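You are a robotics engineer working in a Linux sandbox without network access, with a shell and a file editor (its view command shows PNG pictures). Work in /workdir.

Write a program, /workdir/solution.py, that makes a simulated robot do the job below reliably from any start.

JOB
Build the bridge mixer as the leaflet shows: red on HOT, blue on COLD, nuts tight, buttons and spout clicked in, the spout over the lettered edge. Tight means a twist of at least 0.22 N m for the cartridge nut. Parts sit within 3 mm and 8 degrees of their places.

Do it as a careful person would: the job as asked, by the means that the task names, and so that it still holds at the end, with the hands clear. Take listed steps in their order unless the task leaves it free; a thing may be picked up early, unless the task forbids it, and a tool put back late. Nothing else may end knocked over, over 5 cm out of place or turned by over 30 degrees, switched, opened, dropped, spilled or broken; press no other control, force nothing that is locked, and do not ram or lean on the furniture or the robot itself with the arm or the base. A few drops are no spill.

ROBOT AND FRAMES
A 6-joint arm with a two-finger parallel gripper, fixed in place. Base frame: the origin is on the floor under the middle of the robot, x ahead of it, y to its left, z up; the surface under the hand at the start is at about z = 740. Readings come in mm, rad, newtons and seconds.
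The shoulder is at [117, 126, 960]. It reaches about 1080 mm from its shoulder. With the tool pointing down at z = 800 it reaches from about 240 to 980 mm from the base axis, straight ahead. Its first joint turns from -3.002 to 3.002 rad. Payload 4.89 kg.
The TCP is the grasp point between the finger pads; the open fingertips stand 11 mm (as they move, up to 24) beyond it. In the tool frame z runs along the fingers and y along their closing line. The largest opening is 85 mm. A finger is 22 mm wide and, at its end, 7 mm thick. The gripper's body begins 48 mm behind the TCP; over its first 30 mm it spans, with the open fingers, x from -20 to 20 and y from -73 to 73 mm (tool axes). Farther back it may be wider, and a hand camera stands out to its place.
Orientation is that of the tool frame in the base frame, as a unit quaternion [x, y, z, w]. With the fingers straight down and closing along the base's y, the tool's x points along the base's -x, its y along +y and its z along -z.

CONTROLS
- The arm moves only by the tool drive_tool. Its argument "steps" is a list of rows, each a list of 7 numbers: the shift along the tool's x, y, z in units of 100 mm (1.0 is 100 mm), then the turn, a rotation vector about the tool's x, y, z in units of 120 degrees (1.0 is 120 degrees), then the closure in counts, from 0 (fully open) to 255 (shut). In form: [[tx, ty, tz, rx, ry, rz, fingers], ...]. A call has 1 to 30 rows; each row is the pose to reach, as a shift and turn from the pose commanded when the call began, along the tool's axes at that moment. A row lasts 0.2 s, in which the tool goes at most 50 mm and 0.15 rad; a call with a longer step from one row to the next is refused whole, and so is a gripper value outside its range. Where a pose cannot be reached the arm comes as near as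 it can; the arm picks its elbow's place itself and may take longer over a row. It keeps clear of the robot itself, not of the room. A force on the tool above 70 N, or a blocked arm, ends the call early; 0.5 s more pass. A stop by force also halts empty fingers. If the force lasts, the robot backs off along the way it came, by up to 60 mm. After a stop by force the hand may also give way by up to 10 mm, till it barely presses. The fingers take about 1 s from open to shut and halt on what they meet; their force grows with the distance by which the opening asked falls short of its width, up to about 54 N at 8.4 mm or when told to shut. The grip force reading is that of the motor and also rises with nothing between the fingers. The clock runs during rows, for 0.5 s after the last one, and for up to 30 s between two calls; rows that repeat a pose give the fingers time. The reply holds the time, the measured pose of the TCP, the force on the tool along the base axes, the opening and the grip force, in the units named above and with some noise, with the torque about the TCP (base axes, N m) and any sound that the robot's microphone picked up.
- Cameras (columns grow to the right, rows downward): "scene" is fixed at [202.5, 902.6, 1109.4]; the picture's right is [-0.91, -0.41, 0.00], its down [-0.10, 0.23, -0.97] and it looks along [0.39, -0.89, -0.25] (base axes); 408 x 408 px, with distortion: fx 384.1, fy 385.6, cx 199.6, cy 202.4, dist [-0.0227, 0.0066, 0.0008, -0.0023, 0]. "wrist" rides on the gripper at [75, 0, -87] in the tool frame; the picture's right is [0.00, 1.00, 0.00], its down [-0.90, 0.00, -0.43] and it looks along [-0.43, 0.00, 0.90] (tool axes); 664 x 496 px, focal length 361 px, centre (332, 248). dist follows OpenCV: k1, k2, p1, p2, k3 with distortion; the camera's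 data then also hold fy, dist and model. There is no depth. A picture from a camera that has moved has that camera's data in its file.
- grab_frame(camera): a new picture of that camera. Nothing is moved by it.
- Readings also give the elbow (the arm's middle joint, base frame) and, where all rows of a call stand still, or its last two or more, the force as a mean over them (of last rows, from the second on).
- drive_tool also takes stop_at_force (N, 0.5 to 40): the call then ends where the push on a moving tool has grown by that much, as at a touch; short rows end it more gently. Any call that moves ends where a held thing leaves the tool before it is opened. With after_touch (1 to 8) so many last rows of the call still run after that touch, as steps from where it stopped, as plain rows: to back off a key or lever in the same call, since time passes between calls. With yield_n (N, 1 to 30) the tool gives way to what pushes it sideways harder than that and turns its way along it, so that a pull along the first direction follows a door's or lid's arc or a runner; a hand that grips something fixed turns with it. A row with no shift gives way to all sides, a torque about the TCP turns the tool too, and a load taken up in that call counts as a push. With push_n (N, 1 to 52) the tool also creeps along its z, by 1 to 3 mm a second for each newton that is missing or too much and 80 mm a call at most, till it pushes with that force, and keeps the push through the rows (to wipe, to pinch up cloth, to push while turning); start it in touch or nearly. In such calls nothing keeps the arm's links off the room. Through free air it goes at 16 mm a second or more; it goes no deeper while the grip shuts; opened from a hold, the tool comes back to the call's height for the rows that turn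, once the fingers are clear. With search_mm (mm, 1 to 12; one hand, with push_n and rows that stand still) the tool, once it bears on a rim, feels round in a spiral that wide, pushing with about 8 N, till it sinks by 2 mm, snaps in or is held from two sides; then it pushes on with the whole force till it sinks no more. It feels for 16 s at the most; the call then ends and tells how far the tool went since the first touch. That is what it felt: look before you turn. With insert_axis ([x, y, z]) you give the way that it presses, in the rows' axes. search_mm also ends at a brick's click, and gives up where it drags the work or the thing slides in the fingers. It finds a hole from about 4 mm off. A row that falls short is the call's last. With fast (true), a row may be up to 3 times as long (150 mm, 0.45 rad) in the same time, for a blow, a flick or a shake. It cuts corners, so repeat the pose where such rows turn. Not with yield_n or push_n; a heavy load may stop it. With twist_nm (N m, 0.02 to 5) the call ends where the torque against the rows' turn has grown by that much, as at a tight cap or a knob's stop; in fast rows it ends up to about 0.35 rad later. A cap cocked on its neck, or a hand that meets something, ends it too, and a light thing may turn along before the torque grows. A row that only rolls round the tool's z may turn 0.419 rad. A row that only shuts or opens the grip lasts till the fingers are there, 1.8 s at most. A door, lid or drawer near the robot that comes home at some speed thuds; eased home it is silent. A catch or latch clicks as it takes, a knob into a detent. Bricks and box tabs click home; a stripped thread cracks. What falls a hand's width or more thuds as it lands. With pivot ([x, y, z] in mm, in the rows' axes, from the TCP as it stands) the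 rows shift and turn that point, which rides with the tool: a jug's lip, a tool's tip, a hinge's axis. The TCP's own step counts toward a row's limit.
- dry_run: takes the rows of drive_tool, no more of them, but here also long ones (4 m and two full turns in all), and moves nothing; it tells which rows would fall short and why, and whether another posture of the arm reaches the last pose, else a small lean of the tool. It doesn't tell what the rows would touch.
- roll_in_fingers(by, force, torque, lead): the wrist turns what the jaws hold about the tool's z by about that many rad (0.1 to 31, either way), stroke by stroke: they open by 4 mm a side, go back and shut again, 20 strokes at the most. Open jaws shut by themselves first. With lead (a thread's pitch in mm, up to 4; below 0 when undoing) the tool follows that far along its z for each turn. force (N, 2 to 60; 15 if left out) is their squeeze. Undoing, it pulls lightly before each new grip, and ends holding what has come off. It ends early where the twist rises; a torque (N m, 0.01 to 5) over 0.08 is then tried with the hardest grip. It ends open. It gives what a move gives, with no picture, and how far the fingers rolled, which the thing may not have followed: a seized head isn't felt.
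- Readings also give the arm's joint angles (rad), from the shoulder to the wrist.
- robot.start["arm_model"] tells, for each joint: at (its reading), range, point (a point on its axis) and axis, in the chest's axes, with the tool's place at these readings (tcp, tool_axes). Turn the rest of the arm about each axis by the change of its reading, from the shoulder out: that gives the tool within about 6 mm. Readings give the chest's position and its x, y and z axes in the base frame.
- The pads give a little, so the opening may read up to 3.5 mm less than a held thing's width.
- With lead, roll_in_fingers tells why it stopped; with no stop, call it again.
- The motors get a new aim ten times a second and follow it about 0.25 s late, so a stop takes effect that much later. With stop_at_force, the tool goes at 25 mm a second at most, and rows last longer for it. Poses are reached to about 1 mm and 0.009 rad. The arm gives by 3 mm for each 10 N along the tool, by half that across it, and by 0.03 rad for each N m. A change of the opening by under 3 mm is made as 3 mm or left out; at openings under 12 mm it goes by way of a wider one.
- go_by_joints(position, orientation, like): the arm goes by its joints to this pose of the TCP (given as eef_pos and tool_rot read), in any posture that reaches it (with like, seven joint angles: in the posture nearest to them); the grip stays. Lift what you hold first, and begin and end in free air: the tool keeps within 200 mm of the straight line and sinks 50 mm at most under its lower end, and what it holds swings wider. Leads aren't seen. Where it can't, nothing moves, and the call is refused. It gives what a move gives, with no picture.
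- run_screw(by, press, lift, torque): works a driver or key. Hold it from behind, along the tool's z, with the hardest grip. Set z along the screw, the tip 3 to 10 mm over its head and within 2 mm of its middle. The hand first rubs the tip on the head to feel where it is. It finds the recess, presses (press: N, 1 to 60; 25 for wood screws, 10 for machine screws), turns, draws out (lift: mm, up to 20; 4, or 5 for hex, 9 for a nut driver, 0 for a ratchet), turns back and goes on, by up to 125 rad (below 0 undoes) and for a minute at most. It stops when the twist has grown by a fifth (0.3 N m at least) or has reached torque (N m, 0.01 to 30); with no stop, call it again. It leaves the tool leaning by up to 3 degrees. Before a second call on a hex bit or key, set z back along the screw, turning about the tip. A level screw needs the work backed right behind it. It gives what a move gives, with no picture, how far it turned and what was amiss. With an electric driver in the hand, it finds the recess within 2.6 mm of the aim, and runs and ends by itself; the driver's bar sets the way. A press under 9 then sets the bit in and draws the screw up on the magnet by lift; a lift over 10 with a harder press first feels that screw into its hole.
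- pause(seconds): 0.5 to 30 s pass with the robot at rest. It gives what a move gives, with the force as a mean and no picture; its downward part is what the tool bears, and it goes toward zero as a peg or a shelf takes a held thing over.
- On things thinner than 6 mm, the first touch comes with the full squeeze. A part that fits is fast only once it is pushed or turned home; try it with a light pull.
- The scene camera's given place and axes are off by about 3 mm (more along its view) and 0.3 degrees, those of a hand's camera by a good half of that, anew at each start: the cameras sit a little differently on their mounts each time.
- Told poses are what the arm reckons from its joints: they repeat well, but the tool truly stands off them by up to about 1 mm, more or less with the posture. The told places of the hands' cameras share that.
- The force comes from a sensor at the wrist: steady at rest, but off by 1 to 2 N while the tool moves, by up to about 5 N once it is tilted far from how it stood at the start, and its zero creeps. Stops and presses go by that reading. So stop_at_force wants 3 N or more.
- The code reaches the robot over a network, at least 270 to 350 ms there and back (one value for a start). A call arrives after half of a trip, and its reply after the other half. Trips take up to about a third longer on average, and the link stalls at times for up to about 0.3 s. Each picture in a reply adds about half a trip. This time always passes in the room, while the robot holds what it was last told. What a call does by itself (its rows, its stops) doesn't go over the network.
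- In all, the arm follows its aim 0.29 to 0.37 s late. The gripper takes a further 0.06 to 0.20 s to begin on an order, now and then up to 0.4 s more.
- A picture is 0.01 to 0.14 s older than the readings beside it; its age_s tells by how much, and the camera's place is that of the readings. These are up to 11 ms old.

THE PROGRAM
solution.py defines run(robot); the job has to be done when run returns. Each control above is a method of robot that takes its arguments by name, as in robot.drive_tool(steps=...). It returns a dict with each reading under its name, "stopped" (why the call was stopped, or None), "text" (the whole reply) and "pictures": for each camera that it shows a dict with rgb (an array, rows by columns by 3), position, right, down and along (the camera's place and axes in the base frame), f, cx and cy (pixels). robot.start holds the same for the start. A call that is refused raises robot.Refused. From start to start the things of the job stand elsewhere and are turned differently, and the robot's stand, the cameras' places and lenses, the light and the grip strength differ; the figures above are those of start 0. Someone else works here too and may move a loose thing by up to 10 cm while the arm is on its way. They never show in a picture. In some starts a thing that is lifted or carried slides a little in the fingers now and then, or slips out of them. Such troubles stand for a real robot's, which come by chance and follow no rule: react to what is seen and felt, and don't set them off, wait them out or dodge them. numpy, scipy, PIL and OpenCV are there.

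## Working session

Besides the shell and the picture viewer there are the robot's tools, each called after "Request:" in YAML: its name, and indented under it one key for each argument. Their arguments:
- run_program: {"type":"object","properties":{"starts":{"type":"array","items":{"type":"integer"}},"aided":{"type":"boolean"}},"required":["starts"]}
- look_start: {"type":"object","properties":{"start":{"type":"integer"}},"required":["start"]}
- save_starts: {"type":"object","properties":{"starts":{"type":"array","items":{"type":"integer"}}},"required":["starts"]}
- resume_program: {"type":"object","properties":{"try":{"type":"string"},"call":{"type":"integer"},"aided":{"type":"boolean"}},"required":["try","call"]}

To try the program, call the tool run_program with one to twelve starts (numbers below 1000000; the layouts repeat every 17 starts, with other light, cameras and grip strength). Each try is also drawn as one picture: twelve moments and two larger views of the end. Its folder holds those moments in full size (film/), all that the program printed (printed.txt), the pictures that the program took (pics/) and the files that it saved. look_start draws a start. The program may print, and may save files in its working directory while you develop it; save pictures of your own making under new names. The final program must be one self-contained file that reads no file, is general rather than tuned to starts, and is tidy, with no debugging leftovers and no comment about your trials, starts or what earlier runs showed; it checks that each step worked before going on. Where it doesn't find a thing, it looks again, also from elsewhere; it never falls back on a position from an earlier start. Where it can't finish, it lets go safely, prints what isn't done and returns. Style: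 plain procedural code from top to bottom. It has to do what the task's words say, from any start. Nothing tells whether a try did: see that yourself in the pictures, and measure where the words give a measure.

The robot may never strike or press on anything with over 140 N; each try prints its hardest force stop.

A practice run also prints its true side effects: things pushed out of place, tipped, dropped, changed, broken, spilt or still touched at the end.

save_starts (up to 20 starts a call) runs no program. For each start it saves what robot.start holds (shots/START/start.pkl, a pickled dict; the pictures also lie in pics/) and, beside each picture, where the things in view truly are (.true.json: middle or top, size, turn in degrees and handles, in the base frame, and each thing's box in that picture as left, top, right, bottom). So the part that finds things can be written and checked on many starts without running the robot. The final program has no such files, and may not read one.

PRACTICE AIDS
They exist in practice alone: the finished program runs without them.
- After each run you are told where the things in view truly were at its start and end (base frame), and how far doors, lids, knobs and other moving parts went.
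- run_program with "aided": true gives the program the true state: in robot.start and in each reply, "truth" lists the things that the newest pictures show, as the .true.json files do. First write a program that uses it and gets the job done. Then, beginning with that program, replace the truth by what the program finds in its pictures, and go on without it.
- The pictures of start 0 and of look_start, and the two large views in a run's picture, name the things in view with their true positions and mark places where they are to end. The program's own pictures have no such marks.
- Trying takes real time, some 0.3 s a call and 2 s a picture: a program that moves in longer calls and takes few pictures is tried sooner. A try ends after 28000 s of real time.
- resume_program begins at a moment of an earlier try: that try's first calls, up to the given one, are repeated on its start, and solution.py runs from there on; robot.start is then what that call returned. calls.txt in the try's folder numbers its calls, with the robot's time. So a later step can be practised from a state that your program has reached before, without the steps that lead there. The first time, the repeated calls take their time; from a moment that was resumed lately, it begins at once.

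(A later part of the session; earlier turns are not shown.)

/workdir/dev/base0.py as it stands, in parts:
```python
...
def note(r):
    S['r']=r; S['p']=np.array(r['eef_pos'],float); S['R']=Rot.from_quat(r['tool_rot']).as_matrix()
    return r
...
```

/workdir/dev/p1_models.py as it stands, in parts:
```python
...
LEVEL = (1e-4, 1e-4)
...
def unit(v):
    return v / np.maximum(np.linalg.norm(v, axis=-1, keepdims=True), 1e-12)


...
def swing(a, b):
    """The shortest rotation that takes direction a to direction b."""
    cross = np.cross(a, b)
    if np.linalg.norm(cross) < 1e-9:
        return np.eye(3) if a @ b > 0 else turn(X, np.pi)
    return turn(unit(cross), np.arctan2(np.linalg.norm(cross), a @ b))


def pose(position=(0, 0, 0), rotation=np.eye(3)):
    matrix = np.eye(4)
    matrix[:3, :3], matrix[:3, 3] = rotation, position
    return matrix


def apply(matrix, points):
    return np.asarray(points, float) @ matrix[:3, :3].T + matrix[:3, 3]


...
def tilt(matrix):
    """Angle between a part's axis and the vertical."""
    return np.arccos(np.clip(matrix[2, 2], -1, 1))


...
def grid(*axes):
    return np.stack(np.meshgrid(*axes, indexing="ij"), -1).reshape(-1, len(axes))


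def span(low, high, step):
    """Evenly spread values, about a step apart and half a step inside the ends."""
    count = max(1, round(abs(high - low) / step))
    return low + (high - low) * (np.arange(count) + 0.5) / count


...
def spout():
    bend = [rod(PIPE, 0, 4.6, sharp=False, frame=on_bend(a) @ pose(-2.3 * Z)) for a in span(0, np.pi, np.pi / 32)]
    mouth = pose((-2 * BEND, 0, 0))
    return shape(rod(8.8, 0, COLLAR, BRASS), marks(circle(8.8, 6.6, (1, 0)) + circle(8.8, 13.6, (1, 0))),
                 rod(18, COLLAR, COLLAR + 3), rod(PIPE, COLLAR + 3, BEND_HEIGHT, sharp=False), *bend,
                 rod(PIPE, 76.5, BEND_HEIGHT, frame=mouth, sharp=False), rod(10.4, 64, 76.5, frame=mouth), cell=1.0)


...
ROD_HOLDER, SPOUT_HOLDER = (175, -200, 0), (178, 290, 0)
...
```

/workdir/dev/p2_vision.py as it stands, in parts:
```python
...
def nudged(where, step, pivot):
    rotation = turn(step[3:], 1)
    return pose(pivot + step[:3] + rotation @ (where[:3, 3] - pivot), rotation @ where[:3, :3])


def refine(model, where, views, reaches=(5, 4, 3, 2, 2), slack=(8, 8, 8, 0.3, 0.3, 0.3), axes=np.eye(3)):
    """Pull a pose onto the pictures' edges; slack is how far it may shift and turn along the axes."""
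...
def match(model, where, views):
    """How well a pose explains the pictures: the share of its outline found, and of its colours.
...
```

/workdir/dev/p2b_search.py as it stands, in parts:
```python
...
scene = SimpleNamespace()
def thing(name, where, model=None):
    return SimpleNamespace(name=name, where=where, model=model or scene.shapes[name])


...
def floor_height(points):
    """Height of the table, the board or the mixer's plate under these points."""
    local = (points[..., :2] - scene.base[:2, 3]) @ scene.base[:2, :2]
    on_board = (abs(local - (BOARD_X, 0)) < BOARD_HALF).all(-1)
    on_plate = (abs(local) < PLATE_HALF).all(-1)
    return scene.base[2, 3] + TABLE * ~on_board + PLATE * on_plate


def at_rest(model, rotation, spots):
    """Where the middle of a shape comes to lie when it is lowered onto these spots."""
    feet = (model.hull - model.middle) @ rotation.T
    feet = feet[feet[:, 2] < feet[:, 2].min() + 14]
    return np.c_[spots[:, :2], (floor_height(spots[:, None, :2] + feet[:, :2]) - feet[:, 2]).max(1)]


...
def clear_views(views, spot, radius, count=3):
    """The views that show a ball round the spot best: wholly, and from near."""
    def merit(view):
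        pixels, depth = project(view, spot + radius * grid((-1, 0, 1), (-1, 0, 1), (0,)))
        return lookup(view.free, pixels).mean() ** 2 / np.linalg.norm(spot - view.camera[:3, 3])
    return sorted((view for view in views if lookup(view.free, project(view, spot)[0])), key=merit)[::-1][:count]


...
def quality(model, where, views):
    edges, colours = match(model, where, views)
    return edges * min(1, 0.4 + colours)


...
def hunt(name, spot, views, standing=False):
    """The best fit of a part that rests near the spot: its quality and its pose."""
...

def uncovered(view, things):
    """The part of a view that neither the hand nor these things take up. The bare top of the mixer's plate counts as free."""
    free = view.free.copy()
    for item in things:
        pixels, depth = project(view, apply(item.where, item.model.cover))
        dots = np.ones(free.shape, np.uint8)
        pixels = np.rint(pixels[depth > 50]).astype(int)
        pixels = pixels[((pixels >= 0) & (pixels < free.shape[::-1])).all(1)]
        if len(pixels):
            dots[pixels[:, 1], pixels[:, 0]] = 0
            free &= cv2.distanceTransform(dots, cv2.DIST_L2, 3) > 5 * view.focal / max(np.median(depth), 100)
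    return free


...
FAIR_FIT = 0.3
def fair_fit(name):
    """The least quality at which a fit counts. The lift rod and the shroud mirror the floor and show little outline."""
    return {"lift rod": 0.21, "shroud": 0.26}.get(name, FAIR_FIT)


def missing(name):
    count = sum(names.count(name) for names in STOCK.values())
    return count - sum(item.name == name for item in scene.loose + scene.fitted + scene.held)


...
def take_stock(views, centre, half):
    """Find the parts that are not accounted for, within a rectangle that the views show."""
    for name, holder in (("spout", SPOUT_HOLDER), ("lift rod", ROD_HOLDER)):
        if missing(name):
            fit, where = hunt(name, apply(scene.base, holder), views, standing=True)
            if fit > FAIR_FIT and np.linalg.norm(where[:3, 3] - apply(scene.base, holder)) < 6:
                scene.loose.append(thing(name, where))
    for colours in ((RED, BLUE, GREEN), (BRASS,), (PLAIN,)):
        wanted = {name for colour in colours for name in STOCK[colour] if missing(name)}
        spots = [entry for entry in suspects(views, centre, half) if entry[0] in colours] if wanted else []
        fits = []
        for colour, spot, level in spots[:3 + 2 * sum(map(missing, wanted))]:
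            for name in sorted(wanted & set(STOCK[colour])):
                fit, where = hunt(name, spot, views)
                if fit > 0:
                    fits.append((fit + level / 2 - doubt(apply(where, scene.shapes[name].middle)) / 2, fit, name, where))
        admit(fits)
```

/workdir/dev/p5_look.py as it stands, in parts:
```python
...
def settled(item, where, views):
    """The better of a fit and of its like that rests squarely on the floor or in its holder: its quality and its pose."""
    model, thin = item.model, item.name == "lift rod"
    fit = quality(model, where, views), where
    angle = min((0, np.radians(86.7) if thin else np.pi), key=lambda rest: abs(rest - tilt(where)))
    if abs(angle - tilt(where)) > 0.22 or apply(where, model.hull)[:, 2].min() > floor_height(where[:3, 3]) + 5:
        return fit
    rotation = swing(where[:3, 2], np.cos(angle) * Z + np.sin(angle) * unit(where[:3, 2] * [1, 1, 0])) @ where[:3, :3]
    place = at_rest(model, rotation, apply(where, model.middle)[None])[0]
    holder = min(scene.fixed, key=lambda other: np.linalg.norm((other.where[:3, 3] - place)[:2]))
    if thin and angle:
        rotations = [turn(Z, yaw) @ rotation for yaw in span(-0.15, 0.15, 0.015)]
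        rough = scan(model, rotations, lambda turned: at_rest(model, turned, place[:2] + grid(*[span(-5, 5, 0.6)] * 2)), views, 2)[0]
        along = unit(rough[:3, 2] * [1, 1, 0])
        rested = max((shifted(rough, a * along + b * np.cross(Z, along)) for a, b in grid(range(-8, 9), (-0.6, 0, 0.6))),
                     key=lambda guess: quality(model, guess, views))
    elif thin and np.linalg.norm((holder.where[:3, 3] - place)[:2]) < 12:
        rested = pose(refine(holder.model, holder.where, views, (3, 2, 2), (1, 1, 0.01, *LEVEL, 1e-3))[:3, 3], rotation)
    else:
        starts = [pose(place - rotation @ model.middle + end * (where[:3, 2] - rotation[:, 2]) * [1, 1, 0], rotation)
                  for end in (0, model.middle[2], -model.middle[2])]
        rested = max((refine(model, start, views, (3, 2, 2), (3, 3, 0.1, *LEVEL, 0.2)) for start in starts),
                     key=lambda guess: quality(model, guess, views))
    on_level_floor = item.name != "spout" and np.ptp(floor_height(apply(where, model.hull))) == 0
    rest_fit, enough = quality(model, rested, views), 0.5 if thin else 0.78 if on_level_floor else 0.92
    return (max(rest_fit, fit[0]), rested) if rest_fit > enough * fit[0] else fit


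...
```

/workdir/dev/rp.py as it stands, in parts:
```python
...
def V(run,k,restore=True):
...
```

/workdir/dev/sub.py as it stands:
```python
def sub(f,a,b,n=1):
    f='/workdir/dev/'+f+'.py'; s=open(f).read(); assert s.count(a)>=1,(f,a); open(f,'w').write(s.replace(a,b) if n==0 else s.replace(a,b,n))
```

```bash
cd /workdir && cat dev/rp.py dev/sub.py dev/lg.sh dev/debug.py dev/build.py dev/mkres.py; ls; ls runs 2>/dev/null | tail -30; nproc; df -h . | tail -1
```

```text
exec(open('/workdir/dev/ld.py').read())
scene.clutter=[]; scene.missed=[]; scene.shapes=build_shapes(); HOLD=holders()
def V(run,k,restore=True):
    d=pickle.load(open(f'/workdir/runs/{run}/v{k:03d}.pkl','rb')); p=dict(d['meta'],rgb=cv2.imdecode(d['jpg'],1))
    if restore:
        scene.base=d['base']; arm.shoulder=np.array([60,0,960.]); arm.tool=arm.aim=d['tool']; arm.width=d['width']; arm.mount_error=d['mount']
        for key,items in d['state'].items():
            out=[]; h=0
            for n,w,ih in items:
                it=thing(n,w,HOLD[h][0] if n=='holder' else None); h+=n=='holder'; it.in_hand=ih; out.append(it)
            setattr(scene,key,out)
    v=make_view(p,d['tool'],d['width'],d['mount']); v.truth=d['truth']; v.tool=d['tool']; return v
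def crop(v,point,half=60,scale=4,items=()):
    return overlay(g,v,list(items),project(v,np.array(point,float))[0],half,scale)
def sub(f,a,b,n=1):
    f='/workdir/dev/'+f+'.py'; s=open(f).read(); assert s.count(a)>=1,(f,a); open(f,'w').write(s.replace(a,b) if n==0 else s.replace(a,b,n))
#!/bin/bash
grep -v " KEY " runs/$1/log.txt | sed -E 's/stopped in row ([0-9]+): the force on the tool changed.*/F\1/; s/stopped in row ([0-9]+): the torque grew.*/T\1/; s/; the commanded pose.*//' | cut -c1-200


import pickle, time
DBG = SimpleNamespace(pics=[], truth=[], t0=time.time(), log=open('log.txt', 'w'), seen=set())
TRUE_NAME = {'nut': 'cartridge nut', 'shroud': 'tap shroud', 'handle': 'cross handle', 'limiter': 'flow limiter', 'ring': 'spout ring', 'spout': 'swan-neck spout'}


def fmt(x):
    if isinstance(x, (float, np.floating)): return '%.2f' % x
    if isinstance(x, np.ndarray): return '(' + ' '.join('%.1f' % v for v in x.ravel()) + ')'
    return str(x).replace('\n', '|')[:400]


def note(*words):
    DBG.log.write('%4d p%d ' % (arm.reply['clock'], len(DBG.pics)) + ' '.join(map(fmt, words)) + '\n'); DBG.log.flush()


def note_reply(options):
    known = ('clock', 'eef', 'tool_rot', 'contact', 'torque', 'grip_w', 'finger_f', 'joint', 'elbow', 'chest', 'mean force', 'stopped in row', 'joints allow')
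    extra = [l for l in arm.reply['text'].split('\n') if not l.startswith(known)]
    if extra: note('TEXT', extra)
    if arm.reply['stopped'] and not {'stop_at_force', 'twist_nm'} & set(options): note('STOP', arm.reply['stopped'], arm.tool[:3, 3])


def note_picture(picture, reply):
    t = reply.get('truth'); t = t['things'] if isinstance(t, dict) else t
    DBG.truth = t or []
    state = {k: [(i.name, i.where, getattr(i, 'in_hand', None)) for i in getattr(scene, k)] for k in ('fixed', 'loose', 'fitted', 'held')}
    DBG.pics.append(dict(meta={k: v for k, v in picture.items() if k != 'rgb'}, jpg=cv2.imencode('.png', picture['rgb'])[1], tool=arm.tool, width=arm.width,
                         mount=arm.mount_error, base=scene.base, state=state, truth=DBG.truth))
    pickle.dump(DBG.pics[-1], open('v%03d.pkl' % len(DBG.pics), 'wb')); DBG.pics[-1] = None


def true_error(item, where):
    mid = apply(where, item.model.middle)
    c = [t for t in DBG.truth if t['name'] == TRUE_NAME.get(item.name, item.name)]
    if not c: return ''
    t = min(c, key=lambda t: np.linalg.norm(mid - t['centre']))
    yaw = (np.degrees(np.arctan2(where[1, 0], where[0, 0])) - t['yaw'] + 45) % 90 - 45
    return 'ERR%s tilt %d/%d' % (fmt(mid - t['centre']), np.degrees(tilt(where)), t['tilt']) + (' yaw%+d' % yaw if item.name == 'handle' or 'cart' in item.name else '')


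def note_fit(tag, item, where, *more):
    note(tag, item.name, *more, 'moved', apply(where, item.model.middle) - middle(item), true_error(item, where))


def note_hold(item, view, firm, slid, merit):
    def rel(w):
        return fmt((apply(w, item.model.middle) - middle(item)) @ arm.tool[:3, :3]) + fmt(np.degrees(rotvec(w[:3, :3] @ item.where[:3, :3].T)) @ arm.tool[:3, :3]) + ' q%.2f' % quality(item.model, w, [view])
    note('hold w%.1f' % arm.width, 'q%.2f' % quality(item.model, item.where, [view]), true_error(item, item.where), 'firm', rel(firm), 'slid', rel(slid), 'SLID' * int(merit(slid) > merit(firm)))


def note_grasp(item, grasp):
    tool = item.where @ grasp.tool
    note('grasp', 'direct' if grasp.plan == 'fit' else 'PARK-' + grasp.plan, 'w%d p%d l%d o%d' % (grasp.width, np.degrees(np.arccos(np.clip(-grasp.tool[2, 2], -1, 1))), np.degrees(np.arccos(np.clip(-tool[2, 2], -1, 1))), grasp.opening - grasp.width), middle(item))


def note_stock():
    note('stock missing', [n for n in PARTS if missing(n)], 'real %d' % (time.time() - DBG.t0))


def note_end():
    note('end real %d' % (time.time() - DBG.t0))


_survey, _n = survey, [0]
def survey(round_):
    _n[0] += 1
    require(_n[0] < 7, 'test: too many surveys')
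    _survey(round_)
import sys,re,ast
parts=['p1_models','p2_vision','p2b_search','p3_arm','p4_plan','p5_look','p6_work']
src=''.join(open(f'/workdir/dev/{p}.py').read() for p in parts).rstrip()+'\n'
if 'final' in sys.argv:
    drop=set()
    for n in ast.walk(ast.parse(src)):
        if isinstance(n,ast.Expr) and isinstance(n.value,ast.Call) and getattr(n.value.func,'id','').startswith('note'): drop|=set(range(n.lineno,n.end_lineno+1))
    src=''.join(l for i,l in enumerate(src.splitlines(True),1) if i not in drop)
else:
    src+=open('/workdir/dev/debug.py').read()
    for a in sys.argv[1:]: src+='\n'+open(a).read()
compile(src,'s','exec'); open('/workdir/solution.py','w').write(src); print(len(src.splitlines()),'lines')
# python3 dev/mkres.py <run dir> <picture no> <first step index> -> /tmp/res.py, prints the call number
import sys,pickle,base64
run,k,step=sys.argv[1],int(sys.argv[2]),int(sys.argv[3])
d=pickle.load(open(f'/workdir/runs/{run}/v{k:03d}.pkl','rb'))
blob=base64.b64encode(pickle.dumps({a:d[a] for a in ('width','mount','base','state')})).decode()
calls=[l.split() for l in open(f'/workdir/runs/{run}/calls.txt') if 'grab_frame' in l]
open('/tmp/res.py','w').write(f'''
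import base64
def restore(robot):
    d = pickle.loads(base64.b64decode("{blob}"))
    class R:
        def __getattr__(s, a): return getattr(robot, a)
    arm.robot, arm.grip, arm.mount_error, arm.clicked = robot, closure(d['width']), d['mount'], False
    arm.shoulder = np.array([117.0, 126.0, 960.0]) * 0 + {list(map(float,pickle.load(open('/workdir/shots/0/start.pkl','rb'))['arm_model']['point'][0]))} + np.array(robot.start.get('chest position', (0, 0, 960.1)))
    if 'eef_pos' in robot.start: take_reading(robot.start)
    else: take_reading(robot.pause(seconds=0.5))
    arm.aim = arm.tool
    vars(scene).update(shapes=build_shapes(), base=d['base'], clutter=[], missed=[])
    H = holders()
    for key, items in d['state'].items():
        out = []; h = 0
        for n, w, ih in items:
            it = thing(n, w, H[h][0] if n == 'holder' else None); h += n == 'holder'; it.in_hand = ih; it.grip_width = d['width']; it.taken_at = arm.tool; out.append(it)
        setattr(scene, key, out)
    if scene.held: arm.grip = SHUT
def run(robot):
    restore(robot)
    left = list(STEPS)[{step}:]
    while left and do_step(left[0][0], left[0][1]):
        note("===== done", left[0][0]); left.pop(0)
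    stand_clear(); print('left', left); note_end()
''')
print('call',calls[k-1][0])
bak
dev
pics
runs
shots
solution.py
start0
015_start11
015_start12
015_start8
016_start18
016_start19
016_start21
016_start22
016_start25
016_start26
016_start28
016_start29
016_start30
016_start31
016_start32
016_start33
017_start22
018_start22
019_start22
020_start34
020_start35
020_start36
020_start37
020_start38
020_start39
020_start40
020_start41
020_start42
020_start43
020_start44
020_start45
2
/dev/vda        252G  4.6G   77G   6% /
```

```bash
cd /workdir && for s in 34 36 37 38 39 40 42 43 44 45; do echo "== $s"; bash dev/lg.sh 020_start$s | awk '/done lift rod/{f=1} f' | grep -E "grasp|lowered|pushed|pressed|sits|TROUBLE|searched" | cut -c1-170; done
```

```text
== 34
 771 p102 grasp direct w17 p45 l39 o16 (786.4 365.9 756.7)
 804 p104 lowered 0.37 (-0.6 1.4) (0.7 0.9 -1.7) F1
 806 p104 pushed 0.41 (-0.8 1.8 1.0) True F1
 810 p105 sits spout 0.65 (-0.5 1.2 -0.0) 0.18 0.40 moved (0.1 0.3 -0.3) ERR(0.6 -0.1 -1.1) tilt 0/0
== 36
 706 p91 grasp direct w17 p45 l39 o16 (829.4 517.1 756.8)
 722 p92 TROUBLE it slipped out
 761 p100 grasp direct w17 p45 l39 o16 (824.4 518.9 757.0)
 781 p101 TROUBLE stopped in row 4: the held thing left the tool
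 818 p109 grasp direct w17 p59 l37 o6 (767.4 531.8 753.9)
 853 p111 lowered 0.27 (-0.8 -0.2) (-3.4 -4.6 -3.8) F1
 855 p111 pushed -2.64 (-7.2 -1.1 29.2) True None
 860 p112 sits spout 0.48 (0.3 -0.5 0.2) 0.60 0.46 moved (-0.1 -0.1 2.4) ERR(0.9 0.9 -1.3) tilt 0/0
== 37
 758 p98 grasp direct w17 p45 l44 o16 (802.5 442.5 760.4)
 796 p100 lowered 1.04 (0.3 0.6) (-0.4 -0.7 3.1) F1
 797 p100 pushed -0.40 (-6.3 3.0 34.8) True None
 803 p101 sits spout 0.60 (0.2 -1.2 -0.1) 0.13 1.78 moved (-0.2 -0.4 0.6) ERR(-0.2 0.0 -1.7) tilt 0/0
== 38
 715 p98 grasp direct w17 p52 l36 o16 (829.7 348.8 759.3)
 745 p100 lowered 1.27 (-0.2 0.0) (-1.4 4.4 -2.1) F1
 746 p100 pushed -3.42 (-4.8 5.2 28.2) True None
 751 p101 sits spout 0.71 (-0.2 0.7 -0.2) 0.07 0.02 moved (0.3 0.1 3.4) ERR(-0.1 0.2 -1.9) tilt 0/0
== 39
 954 p132 grasp direct w17 p37 l35 o16 (938.4 336.1 818.3)
 980 p134 TROUBLE it slid too far in the fingers
1065 p145 grasp direct w17 p59 l34 o16 (499.0 302.8 750.6)
1082 p146 TROUBLE it slipped out
1140 p154 grasp direct w17 p59 l35 o16 (503.8 302.2 753.4)
1173 p156 lowered 1.43 (0.3 1.0) (-1.6 1.3 2.4) F1
1175 p156 pushed 0.01 (-4.5 0.2 32.2) False None
1194 p156 pressed (1.4 0.3 1.9) (-2.6 -0.4 25.2) False
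1197 p156 pressed (1.2 0.2 0.8) (-8.5 1.5 50.9) True
1203 p157 sits spout 0.50 (1.5 -0.0 0.8) 1.07 1.66 moved (1.0 -0.7 0.1) ERR(1.3 -0.4 -1.3) tilt 1/0
== 40
 724 p95 grasp PARK-lay w20 p97 l0 o15 (863.7 355.5 756.1)
 761 p99 grasp direct w17 p45 l49 o16 (398.0 350.2 752.9)
 768 p100 grasp direct w17 p45 l52 o16 (397.9 349.8 753.2)
 800 p102 lowered 0.65 (0.2 1.9) (-1.9 1.3 5.1) F1
 802 p102 pushed -2.15 (-7.0 7.9 37.7) True None
 807 p103 sits spout 0.53 (0.1 -0.5 -0.2) 0.46 1.88 moved (-0.7 0.1 2.0) ERR(0.2 -0.4 -2.0) tilt 0/0
== 42
 686 p90 grasp PARK-lay w17 p112 l15 o16 (902.3 440.4 757.5)
 726 p94 grasp direct w17 p45 l49 o16 (451.9 386.1 753.3)
 762 p96 lowered 1.35 (0.4 -0.6) (2.1 1.1 2.5) F1
 763 p96 pushed 0.17 (-3.5 -0.2 31.7) True None
 768 p97 sits spout 0.50 (-0.4 0.1 -0.2) 0.15 0.17 moved (0.0 0.5 -0.2) ERR(-0.3 -0.5 -1.8) tilt 0/0
== 43
 703 p98 grasp PARK-lay w19 p96 l15 o16 (1014.7 311.5 758.7)
 740 p102 grasp direct w17 p45 l49 o16 (495.2 336.3 746.7)
 780 p105 lowered 0.90 (-0.5 -0.3) (1.7 -5.0 2.3) F1
 782 p105 pushed -0.15 (-5.0 -7.7 31.8) True None
 786 p106 sits spout 0.38 (-0.1 -0.4 -0.1) 0.19 1.56 moved (-0.1 1.2 -0.0) ERR(-1.4 -9.5 -1.9) tilt 0/0
== 44
 837 p116 grasp direct w17 p52 l34 o16 (670.3 457.0 758.8)
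 873 p118 lowered 1.24 (-0.7 0.1) (-0.8 0.9 0.2) F1
 874 p118 pushed -0.16 (-1.9 2.8 0.3) True F1
 880 p119 sits spout 0.63 (-0.3 0.5 0.0) 0.11 0.19 moved (0.2 -0.1 -0.0) ERR(0.7 0.5 -1.7) tilt 0/0
== 45
 744 p98 grasp PARK-lay w19 p125 l33 o16 (1049.5 309.5 753.6)
 780 p102 grasp direct w17 p45 l49 o16 (550.5 246.2 753.7)
 820 p105 lowered 1.03 (0.4 -0.3) (-2.3 -0.8 1.3) F1
 822 p105 pushed -0.39 (-7.2 -3.2 28.2) True None
 827 p106 sits spout 0.54 (-0.2 -0.8 -0.1) 0.07 0.25 moved (0.1 -0.1 0.5) ERR(-0.2 -0.6 -1.8) tilt 0/0
```

```bash
cd /workdir; cat dev/ld.py; cat dev/reg.py
```

```text
__import__('sys').path.insert(0,'/workdir/dev')
from dv import *
g=load_src(['p1_models.py','p2_vision.py','p2b_search.py','p3_arm.py','p4_plan.py','p5_look.py','p6_work.py']); globals().update({k:v for k,v in g.items() if k[0]!='_'})
def LD(s):
    f=sorted(glob.glob(f'/workdir/runs/0[01][089]_start{s}/data.pkl'))[-1]
    LOG,TH=pickle.load(open(f,'rb'))
    for l in LOG: l[1]['rgb']=cv2.imdecode(l[1]['rgb'],1)
    return LOG,TH
# regression of inspect / check_hold on recorded pictures: reg.py inspect|hold <name regex> <run glob>
exec(open('/workdir/dev/rp.py').read())
import re,glob,time,sys
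TN={'nut': 'cartridge nut', 'shroud': 'tap shroud', 'handle': 'cross handle', 'limiter': 'flow limiter', 'ring': 'spout ring', 'spout': 'swan-neck spout'}
for n in ('note','note_fit','note_hold'): g[n]=lambda *a:None
def err(v,it):
    c=[t for t in v.truth if t['name']==TN.get(it.name,it.name)]
    if not c: return ''
    t=min(c,key=lambda t:np.linalg.norm(middle(it)-t['centre'])); return '%s tilt %.1f/%d'%((middle(it)-t['centre']).round(1),np.degrees(tilt(it.where)),t['tilt'])
for f in sorted(glob.glob(f'/workdir/runs/{sys.argv[3]}/log.txt')):
    run=f.split('/')[-2]; name=''
    for l in open(f):
        m=re.match(r'\s*\d+ p(\d+) inspect ([a-z ]+) (.*)',l)
        if m: name=m.group(2)
        if not re.search(sys.argv[2],name): continue
        if m and sys.argv[1]=='inspect':
            k=int(m.group(1)); vs=[V(run,j) for j in (k-1,k)]; g['close_views']=lambda i:vs
            it=min((i for i in scene.loose if i.name==name),key=lambda i:np.linalg.norm(project(vs[1],middle(i))[0]-vs[1].centre-361*np.array([.33,-.1])))
            ok=inspect(it); print(run,k,name,'q%.2f'%quality(it.model,it.where,vs),bool(ok),err(vs[1],it),' WAS',re.sub(r'moved \(.*?\)','',m.group(3))[10:])
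        m=re.match(r'\s*\d+ p(\d+) hold',l)
        if m and sys.argv[1]=='hold':
            v=V(run,int(m.group(1))); it=scene.held[0]; it.grip_width=arm.width; g['look']=lambda:v; e0=err(v,it); w0=it.where
            check_hold(it); print(run,m.group(1),name,'q%.2f'%quality(it.model,it.where,[v]),err(v,it),' BEFORE',e0,np.degrees(rotvec(it.where[:3,:3]@w0[:3,:3].T)).round(1))
```

```bash
cd /workdir && export OMP_NUM_THREADS=1 OPENBLAS_NUM_THREADS=1; bash dev/lg.sh 020_start43 | awk '/done lift rod/{f=1} f' | cut -c1-200; cat > /tmp/t1.py <<'E'
exec(open('/workdir/dev/rp.py').read())
import re,glob
for f in sorted(glob.glob('/workdir/runs/0[12][60]_*/log.txt')):
    run=f.split('/')[-2]
    for l in open(f):
        m=re.match(r'\s*\d+ p(\d+) near spout(.*)',l)
        if m:
            k=int(m.group(1)); v=V(run,k); it=[i for i in scene.loose if i.name=='spout'][0]
            if tilt(it.where)<1: continue
            P=apply(it.where,it.model.hull); gap=P[:,2]-floor_height(P); H=it.model.hull
            print(run,k,'collar %.1f bend %.1f mouth %.1f'%(gap[H[:,2]<30].min(),gap[H[:,2]>100].min(),gap[(H[:,0]<-60)&(H[:,2]<80)].min()),'floorptp',np.ptp(floor_height(P)),'tilt %.1f'%np.degrees(tilt(it.where)),'xz %.2f'%it.where[2,0],m.group(2)[:90])
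E
python3 /tmp/t1.py
```

```text
 696 p96 ===== done lift rod
 703 p98 inspect spout 0.53 0.53 0.53 moved (0.0 -0.8 -0.8) ERR(0.7 0.5 -0.3) tilt 97/97
 703 p98 grasp PARK-lay w19 p96 l15 o16 (1014.7 311.5 758.7)
 714 p99 near spout 0.55 0.52 moved (0.3 0.1 -0.2) ERR(1.0 0.6 -0.5) tilt 97/97
 717 p99 in (0.2 -0.3 -0.1) None
 719 p99 width 18.00 19.50
 721 p99 lifted (0.0 -0.3 -2.4) 18.00 None
 726 p100 hold w18.0 q0.08 ERR(3.9 -1.1 -1.0) tilt 97/102 firm (-0.2 -0.0 -0.0)(0.0 -0.1 -0.5) q0.11 slid (4.3 -1.8 -1.1)(0.3 6.4 -3.7) q0.61 SLID
 730 p100 set down (-0.8 0.7 -0.4) F4
 740 p102 inspect spout 0.44 0.46 0.46 moved (-3.5 1.6 -11.5) ERR(0.2 2.3 -7.3) tilt 94/95
 740 p102 grasp direct w17 p45 l49 o16 (495.2 336.3 746.7)
 749 p103 near spout 0.49 0.42 moved (0.3 0.1 0.7) ERR(0.5 2.4 -6.6) tilt 95/95
 753 p103 in (-0.0 0.8 -0.2) None
 754 p103 width 18.00 17.70
 757 p103 lifted (-2.9 1.9 -2.9) 18.00 None
 767 p104 hold w18.0 q0.44 ERR(-0.0 -7.0 -2.2) tilt 0/1 firm (-0.1 -0.0 -0.0)(0.0 -0.7 -0.2) q0.48 slid (-3.3 1.3 2.8)(-4.8 -1.0 -5.5) q0.55 SLID
 767 p104 base shift (-0.1 -0.2 -0.0) 0.52
 772 p105 hold w18.0 q0.57 ERR(-0.8 -11.0 -1.7) tilt 0/1 firm (0.0 -0.0 0.0)(0.0 -0.0 -0.0) q0.58 slid (-0.0 -0.0 0.1)(-0.1 -0.0 -0.0) q0.59 
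 772 p105 base shift (-0.0 -0.2 -0.0) 0.56
 776 p105 above (-0.2 0.0 -0.4)
 780 p105 lowered 0.90 (-0.5 -0.3) (1.7 -5.0 2.3) F1
 782 p105 TEXT ['heard: snap']
 782 p105 pushed -0.15 (-5.0 -7.7 31.8) True None
 786 p106 sits spout 0.38 (-0.1 -0.4 -0.1) 0.19 1.56 moved (-0.1 1.2 -0.0) ERR(-1.4 -9.5 -1.9) tilt 0/0
 786 p106 ===== done spout
 792 p106 end real 1570
016_start19 92 collar -0.4 bend -0.1 mouth -0.7 floorptp 12.0 tilt 84.2 xz 0.15  0.54 0.48 moved (-0.2 0.0 0.5) ERR(-0.8 1.0 -0.5) tilt 84/84
016_start21 104 collar -0.9 bend -0.9 mouth -0.1 floorptp 12.0 tilt 89.9 xz -0.06  0.55 0.50 moved (-0.1 -0.2 0.5) ERR(1.6 0.9 -0.2) tilt 89/89
016_start25 100 collar -1.1 bend -1.3 mouth -0.9 floorptp 12.0 tilt 97.3 xz -0.14  0.56 0.53 moved (-0.1 -0.1 0.1) ERR(-1.3 0.3 -2.1) tilt 97/97
016_start25 104 collar -0.3 bend -0.5 mouth 0.8 floorptp 0.0 tilt 94.8 xz 0.03  0.44 0.46 moved (-0.3 0.2 0.7) ERR(-1.4 1.1 -1.0) tilt 94/95
016_start26 92 collar -0.7 bend -0.4 mouth 4.3 floorptp 12.0 tilt 97.2 xz -0.19  0.52 0.51 moved (-0.1 -0.1 0.2) ERR(0.4 0.7 -0.7) tilt 97/97
016_start26 96 collar 0.0 bend -0.2 mouth 1.2 floorptp 0.0 tilt 94.8 xz 0.03  0.30 0.45 moved (0.2 0.3 -0.1) ERR(-0.1 1.3 -1.2) tilt 94/95
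016_start28 111 collar -0.2 bend 0.1 mouth 1.5 floorptp 0.0 tilt 94.7 xz 0.02  0.64 0.56 moved (0.0 -0.0 0.0) ERR(-0.0 1.0 -0.2) tilt 94/95
016_start28 119 collar -0.7 bend -0.2 mouth 3.3 floorptp 12.0 tilt 104.2 xz -0.11  0.62 0.58 moved (-0.1 -0.0 0.2) ERR(-0.2 0.4 0.5) tilt 104/104
016_start28 123 collar -0.4 bend -0.6 mouth 0.3 floorptp 0.0 tilt 94.6 xz 0.04  0.55 0.53 moved (0.0 -0.0 0.0) ERR(0.9 1.6 -0.8) tilt 94/95
016_start29 118 collar -0.8 bend -0.5 mouth -0.7 floorptp 12.0 tilt 96.9 xz -0.13  0.51 0.53 moved (-0.3 -0.0 0.2) ERR(0.1 -0.7 -0.3) tilt 97/97
016_start29 126 collar -0.4 bend 1.5 mouth 10.7 floorptp 12.0 tilt 101.6 xz -0.17  0.53 0.46 moved (0.0 -0.1 -0.8) ERR(0.7 0.9 0.0) tilt 101/101
016_start29 134 collar -0.6 bend 0.3 mouth 11.0 floorptp 12.0 tilt 101.4 xz -0.18  0.51 0.50 moved (0.0 -0.1 -0.4) ERR(0.9 1.5 -0.5) tilt 101/101
016_start30 91 collar 7.3 bend -0.4 mouth -0.6 floorptp 12.0 tilt 94.5 xz 0.14  0.57 0.60 moved (-0.2 0.1 0.1) ERR(-0.2 0.5 -0.1) tilt 94/95
016_start30 95 collar -0.1 bend -0.4 mouth 1.7 floorptp 0.0 tilt 95.1 xz 0.02  0.64 0.65 moved (0.1 0.0 -0.1) ERR(0.9 -0.2 -0.6) tilt 95/95
016_start31 110 collar -0.2 bend -0.6 mouth 7.0 floorptp 12.0 tilt 87.4 xz 0.03  0.61 0.56 moved (-0.2 0.0 0.5) ERR(-0.8 1.1 -0.1) tilt 87/87
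016_start32 92 collar 1.7 bend 0.3 mouth -0.2 floorptp 12.0 tilt 87.9 xz 0.14  0.54 0.52 moved (-0.1 -0.2 0.1) ERR(-1.3 0.4 -0.1) tilt 87/88
016_start32 96 collar 0.0 bend -0.3 mouth 1.4 floorptp 0.0 tilt 94.8 xz 0.03  0.52 0.50 moved (0.0 0.1 0.3) ERR(-0.4 1.9 -0.6) tilt 94/95
016_start33 132 collar 3.0 bend -0.7 mouth -0.5 floorptp 12.0 tilt 90.7 xz -0.02  0.49 0.49 moved (-0.1 0.2 0.1) ERR(1.1 1.1 -0.3) tilt 90/90
016_start33 136 collar -0.7 bend -1.3 mouth 0.4 floorptp 0.0 tilt 94.9 xz 0.03  0.56 0.50 moved (0.0 -0.1 0.3) ERR(0.3 0.7 -0.5) tilt 94/95
020_start34 103 collar -0.4 bend 1.0 mouth -0.6 floorptp 12.0 tilt 84.1 xz 0.15  0.58 0.44 moved (-0.4 -0.1 0.4) ERR(0.0 -0.2 0.1) tilt 84/84
020_start36 92 collar -0.4 bend -0.0 mouth -0.3 floorptp 12.0 tilt 84.3 xz 0.14  0.65 0.54 moved (-0.1 -0.0 0.3) ERR(0.3 0.1 0.1) tilt 84/84
020_start36 101 collar 0.0 bend 0.8 mouth -0.1 floorptp 12.0 tilt 84.6 xz 0.14  0.64 0.58 moved (-0.0 -0.0 0.0) ERR(-0.6 -0.1 0.0) tilt 84/85
020_start36 110 collar 0.2 bend -0.2 mouth 0.8 floorptp 0.0 tilt 94.4 xz 0.04  0.56 0.55 moved (-0.2 -0.1 0.2) ERR(0.3 -0.4 0.1) tilt 94/95
020_start37 99 collar 2.4 bend -0.4 mouth 9.8 floorptp 12.0 tilt 89.7 xz 0.01  0.56 0.56 moved (-0.3 -0.0 0.2) ERR(-0.8 0.5 -0.3) tilt 89/90
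020_start38 99 collar -0.8 bend -0.4 mouth -0.7 floorptp 12.0 tilt 89.3 xz -0.05  0.65 0.57 moved (-0.0 0.1 0.8) ERR(0.7 0.9 0.0) tilt 89/89
020_start39 146 collar 0.5 bend -6.4 mouth -6.5 floorptp 0.0 tilt 94.8 xz 0.13  0.32 0.42 moved (0.0 0.0 -0.0) ERR(1.0 0.8 -3.5) tilt 94/95
020_start39 155 collar -0.0 bend -1.0 mouth 1.2 floorptp 0.0 tilt 95.5 xz 0.02  0.55 0.46 moved (-0.3 0.1 0.1) ERR(1.5 0.3 -0.5) tilt 95/95
020_start40 96 collar -1.8 bend -1.9 mouth -1.0 floorptp 12.0 tilt 97.2 xz -0.14  0.47 0.36 moved (0.7 0.1 0.6) ERR(0.4 -0.5 -1.3) tilt 97/97
020_start40 100 collar -0.2 bend -1.2 mouth 0.1 floorptp 0.0 tilt 94.7 xz 0.04  0.48 0.39 moved (-0.1 -0.3 0.3) ERR(1.9 -0.2 -0.8) tilt 97/95
020_start40 101 collar -0.3 bend -2.6 mouth 2.2 floorptp 0.0 tilt 97.0 xz -0.01  0.53 0.41 moved (-0.0 -0.1 0.2) ERR(1.8 -0.3 -0.6) tilt 96/95
020_start42 91 collar -0.3 bend -0.4 mouth 0.4 floorptp 12.0 tilt 97.3 xz -0.14  0.57 0.53 moved (0.1 0.1 -0.1) ERR(-0.6 0.5 -0.6) tilt 97/97
020_start42 95 collar 0.1 bend -0.3 mouth 1.1 floorptp 0.0 tilt 94.9 xz 0.03  0.62 0.56 moved (-0.1 -0.2 0.3) ERR(0.8 -1.0 -0.4) tilt 94/95
020_start43 99 collar -0.0 bend -0.5 mouth 4.1 floorptp 12.0 tilt 97.5 xz -0.18  0.55 0.52 moved (0.3 0.1 -0.2) ERR(1.0 0.6 -0.5) tilt 97/97
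020_start43 103 collar -0.0 bend -12.9 mouth -13.2 floorptp 0.0 tilt 94.9 xz 0.21  0.49 0.42 moved (0.3 0.1 0.7) ERR(0.5 2.4 -6.6) tilt 95/95
020_start44 117 collar -0.1 bend -0.4 mouth 7.3 floorptp 12.0 tilt 86.9 xz 0.03  0.64 0.51 moved (-0.1 0.1 0.4) ERR(-0.7 1.1 -0.8) tilt 87/87
020_start45 99 collar 0.1 bend 0.2 mouth 1.8 floorptp 0.0 tilt 94.8 xz 0.02  0.66 0.61 moved (0.2 -0.0 -0.3) ERR(-0.3 1.5 -0.7) tilt 94/95
020_start45 103 collar 0.3 bend 0.3 mouth 1.8 floorptp 0.0 tilt 94.8 xz 0.02  0.54 0.54 moved (-0.2 -0.0 -0.4) ERR(0.4 1.2 -0.7) tilt 94/95
```

```bash
cd /workdir && export OMP_NUM_THREADS=1 OPENBLAS_NUM_THREADS=1; mkdir -p bak/c020 && cp dev/p*.py bak/c020/ && cat > /tmp/e1.py <<'E'
exec(open('/workdir/dev/sub.py').read())
# --- rod in holder
sub('p2b_search','''def uncovered(view, things):''','''def best_guess(model, guesses, views, slack):
    """The best fit that the likeliest of these poses give when they are refined a little: its quality and its pose."""
    guesses = guesses[:1] + sorted(guesses[1:], key=lambda where: -quality(model, where, views))[:3]
    fits = [refine(model, where, views, (4, 3, 2, 2), slack) for where in guesses]
    return max(((quality(model, where, views), where) for where in fits), key=lambda fit: fit[0])


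def rod_in_holder(views):
    """The best fit of the lift rod as it leans in its holder: its quality and its pose."""
    holder = min(scene.fixed, key=lambda item: np.linalg.norm(item.where[:3, 3] - apply(scene.base, ROD_HOLDER)))
    views = clear_views(views, apply(holder.where, 50 * Z), 25)
    if not views:
        return 0, None
    seat = refine(holder.model, holder.where, views, (4, 3, 2, 2), (1, 1, 0.01, *LEVEL, 1e-3))
    leans = sorted(grid(*[span(-0.09, 0.09, 0.014)] * 2, (0,)), key=np.linalg.norm)
    guesses = [nudged(seat, np.r_[0, 0, 0, lean], apply(seat, 12 * Z)) for lean in leans if np.linalg.norm(lean) < 0.09]
    return best_guess(scene.shapes["lift rod"], guesses, views, (0.3, 0.3, 0.7, 0.01, 0.01, 0.01))


def uncovered(view, things):''')
sub('p2b_search','''    for name, holder in (("spout", SPOUT_HOLDER), ("lift rod", ROD_HOLDER)):
        if missing(name):
            fit, where = hunt(name, apply(scene.base, holder), views, standing=True)
            if fit > FAIR_FIT and np.linalg.norm(where[:3, 3] - apply(scene.base, holder)) < 6:
                scene.loose.append(thing(name, where))
''','''    if missing("spout"):
        fit, where = hunt("spout", apply(scene.base, SPOUT_HOLDER), views, standing=True)
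        if fit > FAIR_FIT and np.linalg.norm(where[:3, 3] - apply(scene.base, SPOUT_HOLDER)) < 6:
            scene.loose.append(thing("spout", where))
    if missing("lift rod"):
        fit, where = rod_in_holder(views)
        note("holder rod", fit)
        if fit > 0.8 * fair_fit("lift rod"):
            scene.loose.append(thing("lift rod", where))
''')
sub('p5_look','''    model, thin = item.model, item.name == "lift rod"
    fit = quality(model, where, views), where
    angle = min((0, np.radians(86.7) if thin else np.pi), key=lambda rest: abs(rest - tilt(where)))
    if abs(angle - tilt(where)) > 0.22 or apply(where, model.hull)[:, 2].min() > floor_height(where[:3, 3]) + 5:
        return fit
    rotation = swing(where[:3, 2], np.cos(angle) * Z + np.sin(angle) * unit(where[:3, 2] * [1, 1, 0])) @ where[:3, :3]
    place = at_rest(model, rotation, apply(where, model.middle)[None])[0]
    holder = min(scene.fixed, key=lambda other: np.linalg.norm((other.where[:3, 3] - place)[:2]))
    if thin and angle:
''','''    model, thin = item.model, item.name == "lift rod"
    if thin and min(np.linalg.norm(guess[:3, 3] - apply(scene.base, ROD_HOLDER)) for guess in (where, item.where)) < 10:
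        return rod_in_holder(views)
    fit, up, hull = (quality(model, where, views), where), where[2, :3], apply(where, model.hull)
    lying = {"lift rod": unit(up * [1, 1, 0]) + 0.058 * Z, "spout": np.array([0.03, np.sign(up[1]), -0.084])}
    rest = max(Z, unit(lying.get(item.name, -Z)), key=lambda way: way @ up)
    on_level_floor = np.ptp(floor_height(hull)) == 0
    if rest @ up < 0.975 or hull[:, 2].min() > floor_height(where[:3, 3]) + 5 or (item.name == "spout" and not on_level_floor):
        return fit
    rotation = where[:3, :3] @ swing(rest, up)
    place = at_rest(model, rotation, apply(where, model.middle)[None])[0]
    if thin:
''')
sub('p5_look','''    elif thin and np.linalg.norm((holder.where[:3, 3] - place)[:2]) < 12:
        rested = pose(refine(holder.model, holder.where, views, (3, 2, 2), (1, 1, 0.01, *LEVEL, 1e-3))[:3, 3], rotation)
''','')
sub('p5_look','''        rested = max((refine(model, start, views, (3, 2, 2), (3, 3, 0.1, *LEVEL, 0.2)) for start in starts),
                     key=lambda guess: quality(model, guess, views))
    on_level_floor = item.name != "spout" and np.ptp(floor_height(apply(where, model.hull))) == 0
    rest_fit, enough = quality(model, rested, views), 0.5 if thin else 0.78 if on_level_floor else 0.92
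''','''        reaches = (9, 7, 5, 3, 2, 2) if item.name == "spout" else (3, 2, 2)
        rested = max((refine(model, start, views, reaches, (3, 3, 0.1, *LEVEL, 0.2)) for start in starts),
                     key=lambda guess: quality(model, guess, views))
    may_lean = not on_level_floor or (item.name == "spout" and rest is Z)
    rest_fit, enough = quality(model, rested, views), 0.5 if thin else 0.92 if may_lean else 0.78
''')
E
python3 /tmp/e1.py && (python3 dev/reg.py inspect 'lift rod' '020*' > /tmp/r1.txt 2>&1 & python3 dev/reg.py inspect 'spout' '020*' > /tmp/r2.txt 2>&1; wait); cat /tmp/r1.txt /tmp/r2.txt
```

```text
020_start34 97 lift rod q0.40 True [ 0.1 -0.7  0.7] tilt 0.1/0  WAS 0.41  ERR(0.0 -0.8 0.8) tilt 0/0
020_start35 94 lift rod q0.16 True [-290.1  -91.5  -41.8] tilt 86.7/0  WAS 0.23  ERR(-290.1 -91.5 -41.8) tilt 86/0
020_start35 104 lift rod q0.20 True [-285.3  -97.5  -36.5] tilt 86.7/0  WAS 0.26  ERR(-285.3 -97.5 -36.5) tilt 86/0
020_start35 113 lift rod q0.19 True [-284.4  -97.7  -36.4] tilt 86.7/0  WAS 0.26  ERR(-284.4 -97.7 -36.4) tilt 86/0
020_start35 123 lift rod q0.21 True [-285.7  -98.3  -36.4] tilt 86.7/0  WAS 0.25  ERR(-285.7 -98.3 -36.4) tilt 86/0
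020_start35 132 lift rod q0.19 True [-285.6  -98.1  -36.5] tilt 86.7/0  WAS 0.27  ERR(-284.6 -101.0 -36.4) tilt 86/0
020_start35 140 lift rod q0.28 True [-288.2 -100.3  -39.4] tilt 90.1/0  WAS 0.28  ERR(-288.2 -100.3 -39.4) tilt 90/0
020_start35 148 lift rod q0.24 True [-288.6  -97.   -38.6] tilt 86.7/0  WAS 0.25  ERR(-288.6 -97.0 -38.6) tilt 86/0
020_start35 157 lift rod q0.26 True [-288.1 -100.2  -38.3] tilt 86.7/0  WAS 0.27  ERR(-288.1 -97.6 -37.9) tilt 86/0
020_start35 162 lift rod q0.26 True [-288.2  -97.8  -38.4] tilt 86.7/0  WAS 0.26  ERR(-288.2 -100.0 -38.4) tilt 86/0
020_start35 171 lift rod q0.25 True [-284.1 -100.4  -47.2] tilt 109.0/0  WAS 0.25  ERR(-284.1 -100.4 -47.2) tilt 108/0
020_start35 174 lift rod q0.21 True [-288.3 -100.1  -38. ] tilt 86.7/0  WAS 0.24  ERR(-288.3 -100.1 -38.0) tilt 86/0
020_start36 86 lift rod q0.53 True [ 0.3 -0.7  0.5] tilt 0.1/0  WAS 0.52  ERR(0.2 -0.7 0.9) tilt 0/0
020_start37 93 lift rod q0.46 True [ 0.3 -0.2  0.4] tilt 0.1/0  WAS 0.46  ERR(0.3 -0.1 0.5) tilt 0/0
020_start38 93 lift rod q0.47 True [ 0.5 -0.  -0.2] tilt 0.1/0  WAS 0.49  ERR(0.4 -0.1 0.3) tilt 0/0
020_start39 127 lift rod q0.36 True [ 0.1 -0.3  0.8] tilt 0.0/0  WAS 0.37  ERR(0.3 -0.4 0.6) tilt 0/0
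020_start40 90 lift rod q0.33 True [-0.5  0.5  0.3] tilt 0.4/0  WAS 0.39  ERR(0.9 1.5 0.6) tilt 3/0
020_start41 149 lift rod q0.17 True [-11.7 577.5 -47. ] tilt 86.7/0  WAS 0.31  ERR(-16.2 579.9 -47.0) tilt 86/0
020_start41 153 lift rod q0.28 True [-14.3 579.7 -47. ] tilt 86.7/0  WAS 0.30  ERR(-14.3 579.7 -47.0) tilt 86/0
020_start41 158 lift rod q0.23 True [-16.8 582.8 -47. ] tilt 86.7/0  WAS 0.24  ERR(-16.8 582.8 -47.0) tilt 86/0
020_start41 164 lift rod q0.28 True [-25.1 585.7 -46.6] tilt 84.4/0  WAS 0.28  ERR(-25.1 585.7 -46.6) tilt 84/0
020_start41 173 lift rod q0.16 True [-57.6 515.6 -35.1] tilt 86.7/0  WAS 0.23  ERR(-57.6 515.6 -35.1) tilt 86/0
020_start41 181 lift rod q0.27 True [-67.4 591.1 -62.4] tilt 78.4/0  WAS 0.27  ERR(-67.4 591.1 -62.4) tilt 78/0
020_start41 184 lift rod q0.14 True [-51.7 603.9 -47.1] tilt 86.7/0  WAS 0.25  ERR(-50.7 603.9 -47.1) tilt 86/0
020_start41 190 lift rod q0.38 True [-28.8 606.9 -51.2] tilt 85.7/0  WAS 0.38  ERR(-28.8 606.9 -51.2) tilt 85/0
020_start41 193 lift rod q0.42 True [-34.4 607.3 -47.1] tilt 86.7/0  WAS 0.42  ERR(-34.4 607.3 -47.1) tilt 86/0
020_start41 196 lift rod q0.38 True [-28.8 606.8 -56.1] tilt 92.1/0  WAS 0.38  ERR(-28.8 606.8 -56.1) tilt 92/0
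020_start41 199 lift rod q0.41 True [-32.8 607.3 -47. ] tilt 86.7/0  WAS 0.41  ERR(-32.8 607.3 -47.1) tilt 86/0
020_start42 85 lift rod q0.46 True [0.4 0.5 0.2] tilt 0.1/0  WAS 0.49  ERR(0.4 0.5 0.3) tilt 0/0
020_start43 93 lift rod q0.46 True [-0.2  0.  -0.1] tilt 0.0/0  WAS 0.47  ERR(-0.2 -0.0 0.2) tilt 0/0
020_start44 111 lift rod q0.48 True [0.3 0.3 0.1] tilt 0.2/0  WAS 0.49  ERR(0.3 0.4 0.3) tilt 0/0
020_start45 93 lift rod q0.52 True [0.4 0.2 0.3] tilt 0.1/0  WAS 0.51  ERR(0.6 0.2 0.3) tilt 0/0
020_start34 102 spout q0.47 True [ 0.4 -0.1 -0.3] tilt 84.1/84  WAS 0.47  ERR(0.4 -0.1 -0.3) tilt 84/84
020_start36 91 spout q0.55 True [ 0.4  0.1 -0.2] tilt 84.3/84  WAS 0.55  ERR(0.4 0.1 -0.2) tilt 84/84
020_start36 100 spout q0.58 True [-0.6 -0.1  0. ] tilt 84.6/85  WAS 0.58  ERR(-0.6 -0.1 0.0) tilt 84/85
020_start36 109 spout q0.56 True [ 0.4 -0.4  0.3] tilt 94.8/95  WAS 0.56  ERR(0.4 -0.2 -0.1) tilt 94/95
020_start37 98 spout q0.60 True [-0.5  0.5 -0.6] tilt 89.7/90  WAS 0.60  ERR(-0.5 0.5 -0.6) tilt 89/90
020_start38 98 spout q0.60 True [ 0.7  0.8 -0.7] tilt 89.3/89  WAS 0.60  ERR(0.7 0.8 -0.7) tilt 89/89
020_start39 132 spout q0.53 True [ 0.4  0.1 -0.7] tilt 2.7/3  WAS 0.53  ERR(0.4 0.1 -0.7) tilt 2/3
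020_start39 139 spout q0.07 False [ 1.8 22.1 49.8] tilt 3.3/95  WAS 0.28  ERR(-5.6 -0.1 5.1) tilt 79/95
020_start39 145 spout q0.42 True [ 0.9  0.9 -0.2] tilt 94.8/95  WAS 0.42  ERR(1.0 0.8 -3.4) tilt 94/95
020_start39 154 spout q0.45 True [ 1.5  0.3 -0.2] tilt 94.8/95  WAS 0.44  ERR(1.8 0.2 -0.6) tilt 95/95
020_start40 95 spout q0.39 True [-0.3 -0.5 -1.9] tilt 97.2/97  WAS 0.39  ERR(-0.3 -0.5 -1.9) tilt 97/97
020_start40 99 spout q0.34 True [ 1.4 -0.1 -0.1] tilt 94.8/95  WAS 0.39  ERR(2.0 0.2 -1.1) tilt 94/95
020_start42 90 spout q0.56 True [-0.7  0.4 -0.5] tilt 97.3/97  WAS 0.56  ERR(-0.7 0.4 -0.5) tilt 97/97
020_start42 94 spout q0.58 True [ 0.8 -0.9 -0.5] tilt 94.8/95  WAS 0.57  ERR(0.9 -0.9 -0.7) tilt 94/95
020_start43 98 spout q0.53 True [ 0.7  0.5 -0.3] tilt 97.5/97  WAS 0.53  ERR(0.7 0.5 -0.3) tilt 97/97
020_start43 102 spout q0.50 True [ 0.1  1.2 -0.7] tilt 94.8/95  WAS 0.46  ERR(0.2 2.3 -7.3) tilt 94/95
020_start44 116 spout q0.53 True [-0.7  1.  -1.2] tilt 86.9/87  WAS 0.53  ERR(-0.7 1.0 -1.2) tilt 86/87
020_start45 98 spout q0.61 True [-0.6  1.4 -0.5] tilt 94.8/95  WAS 0.62  ERR(-0.5 1.5 -0.4) tilt 94/95
020_start45 102 spout q0.55 True [ 0.6  1.2 -0.5] tilt 94.8/95  WAS 0.56  ERR(0.5 1.2 -0.3) tilt 94/95
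```

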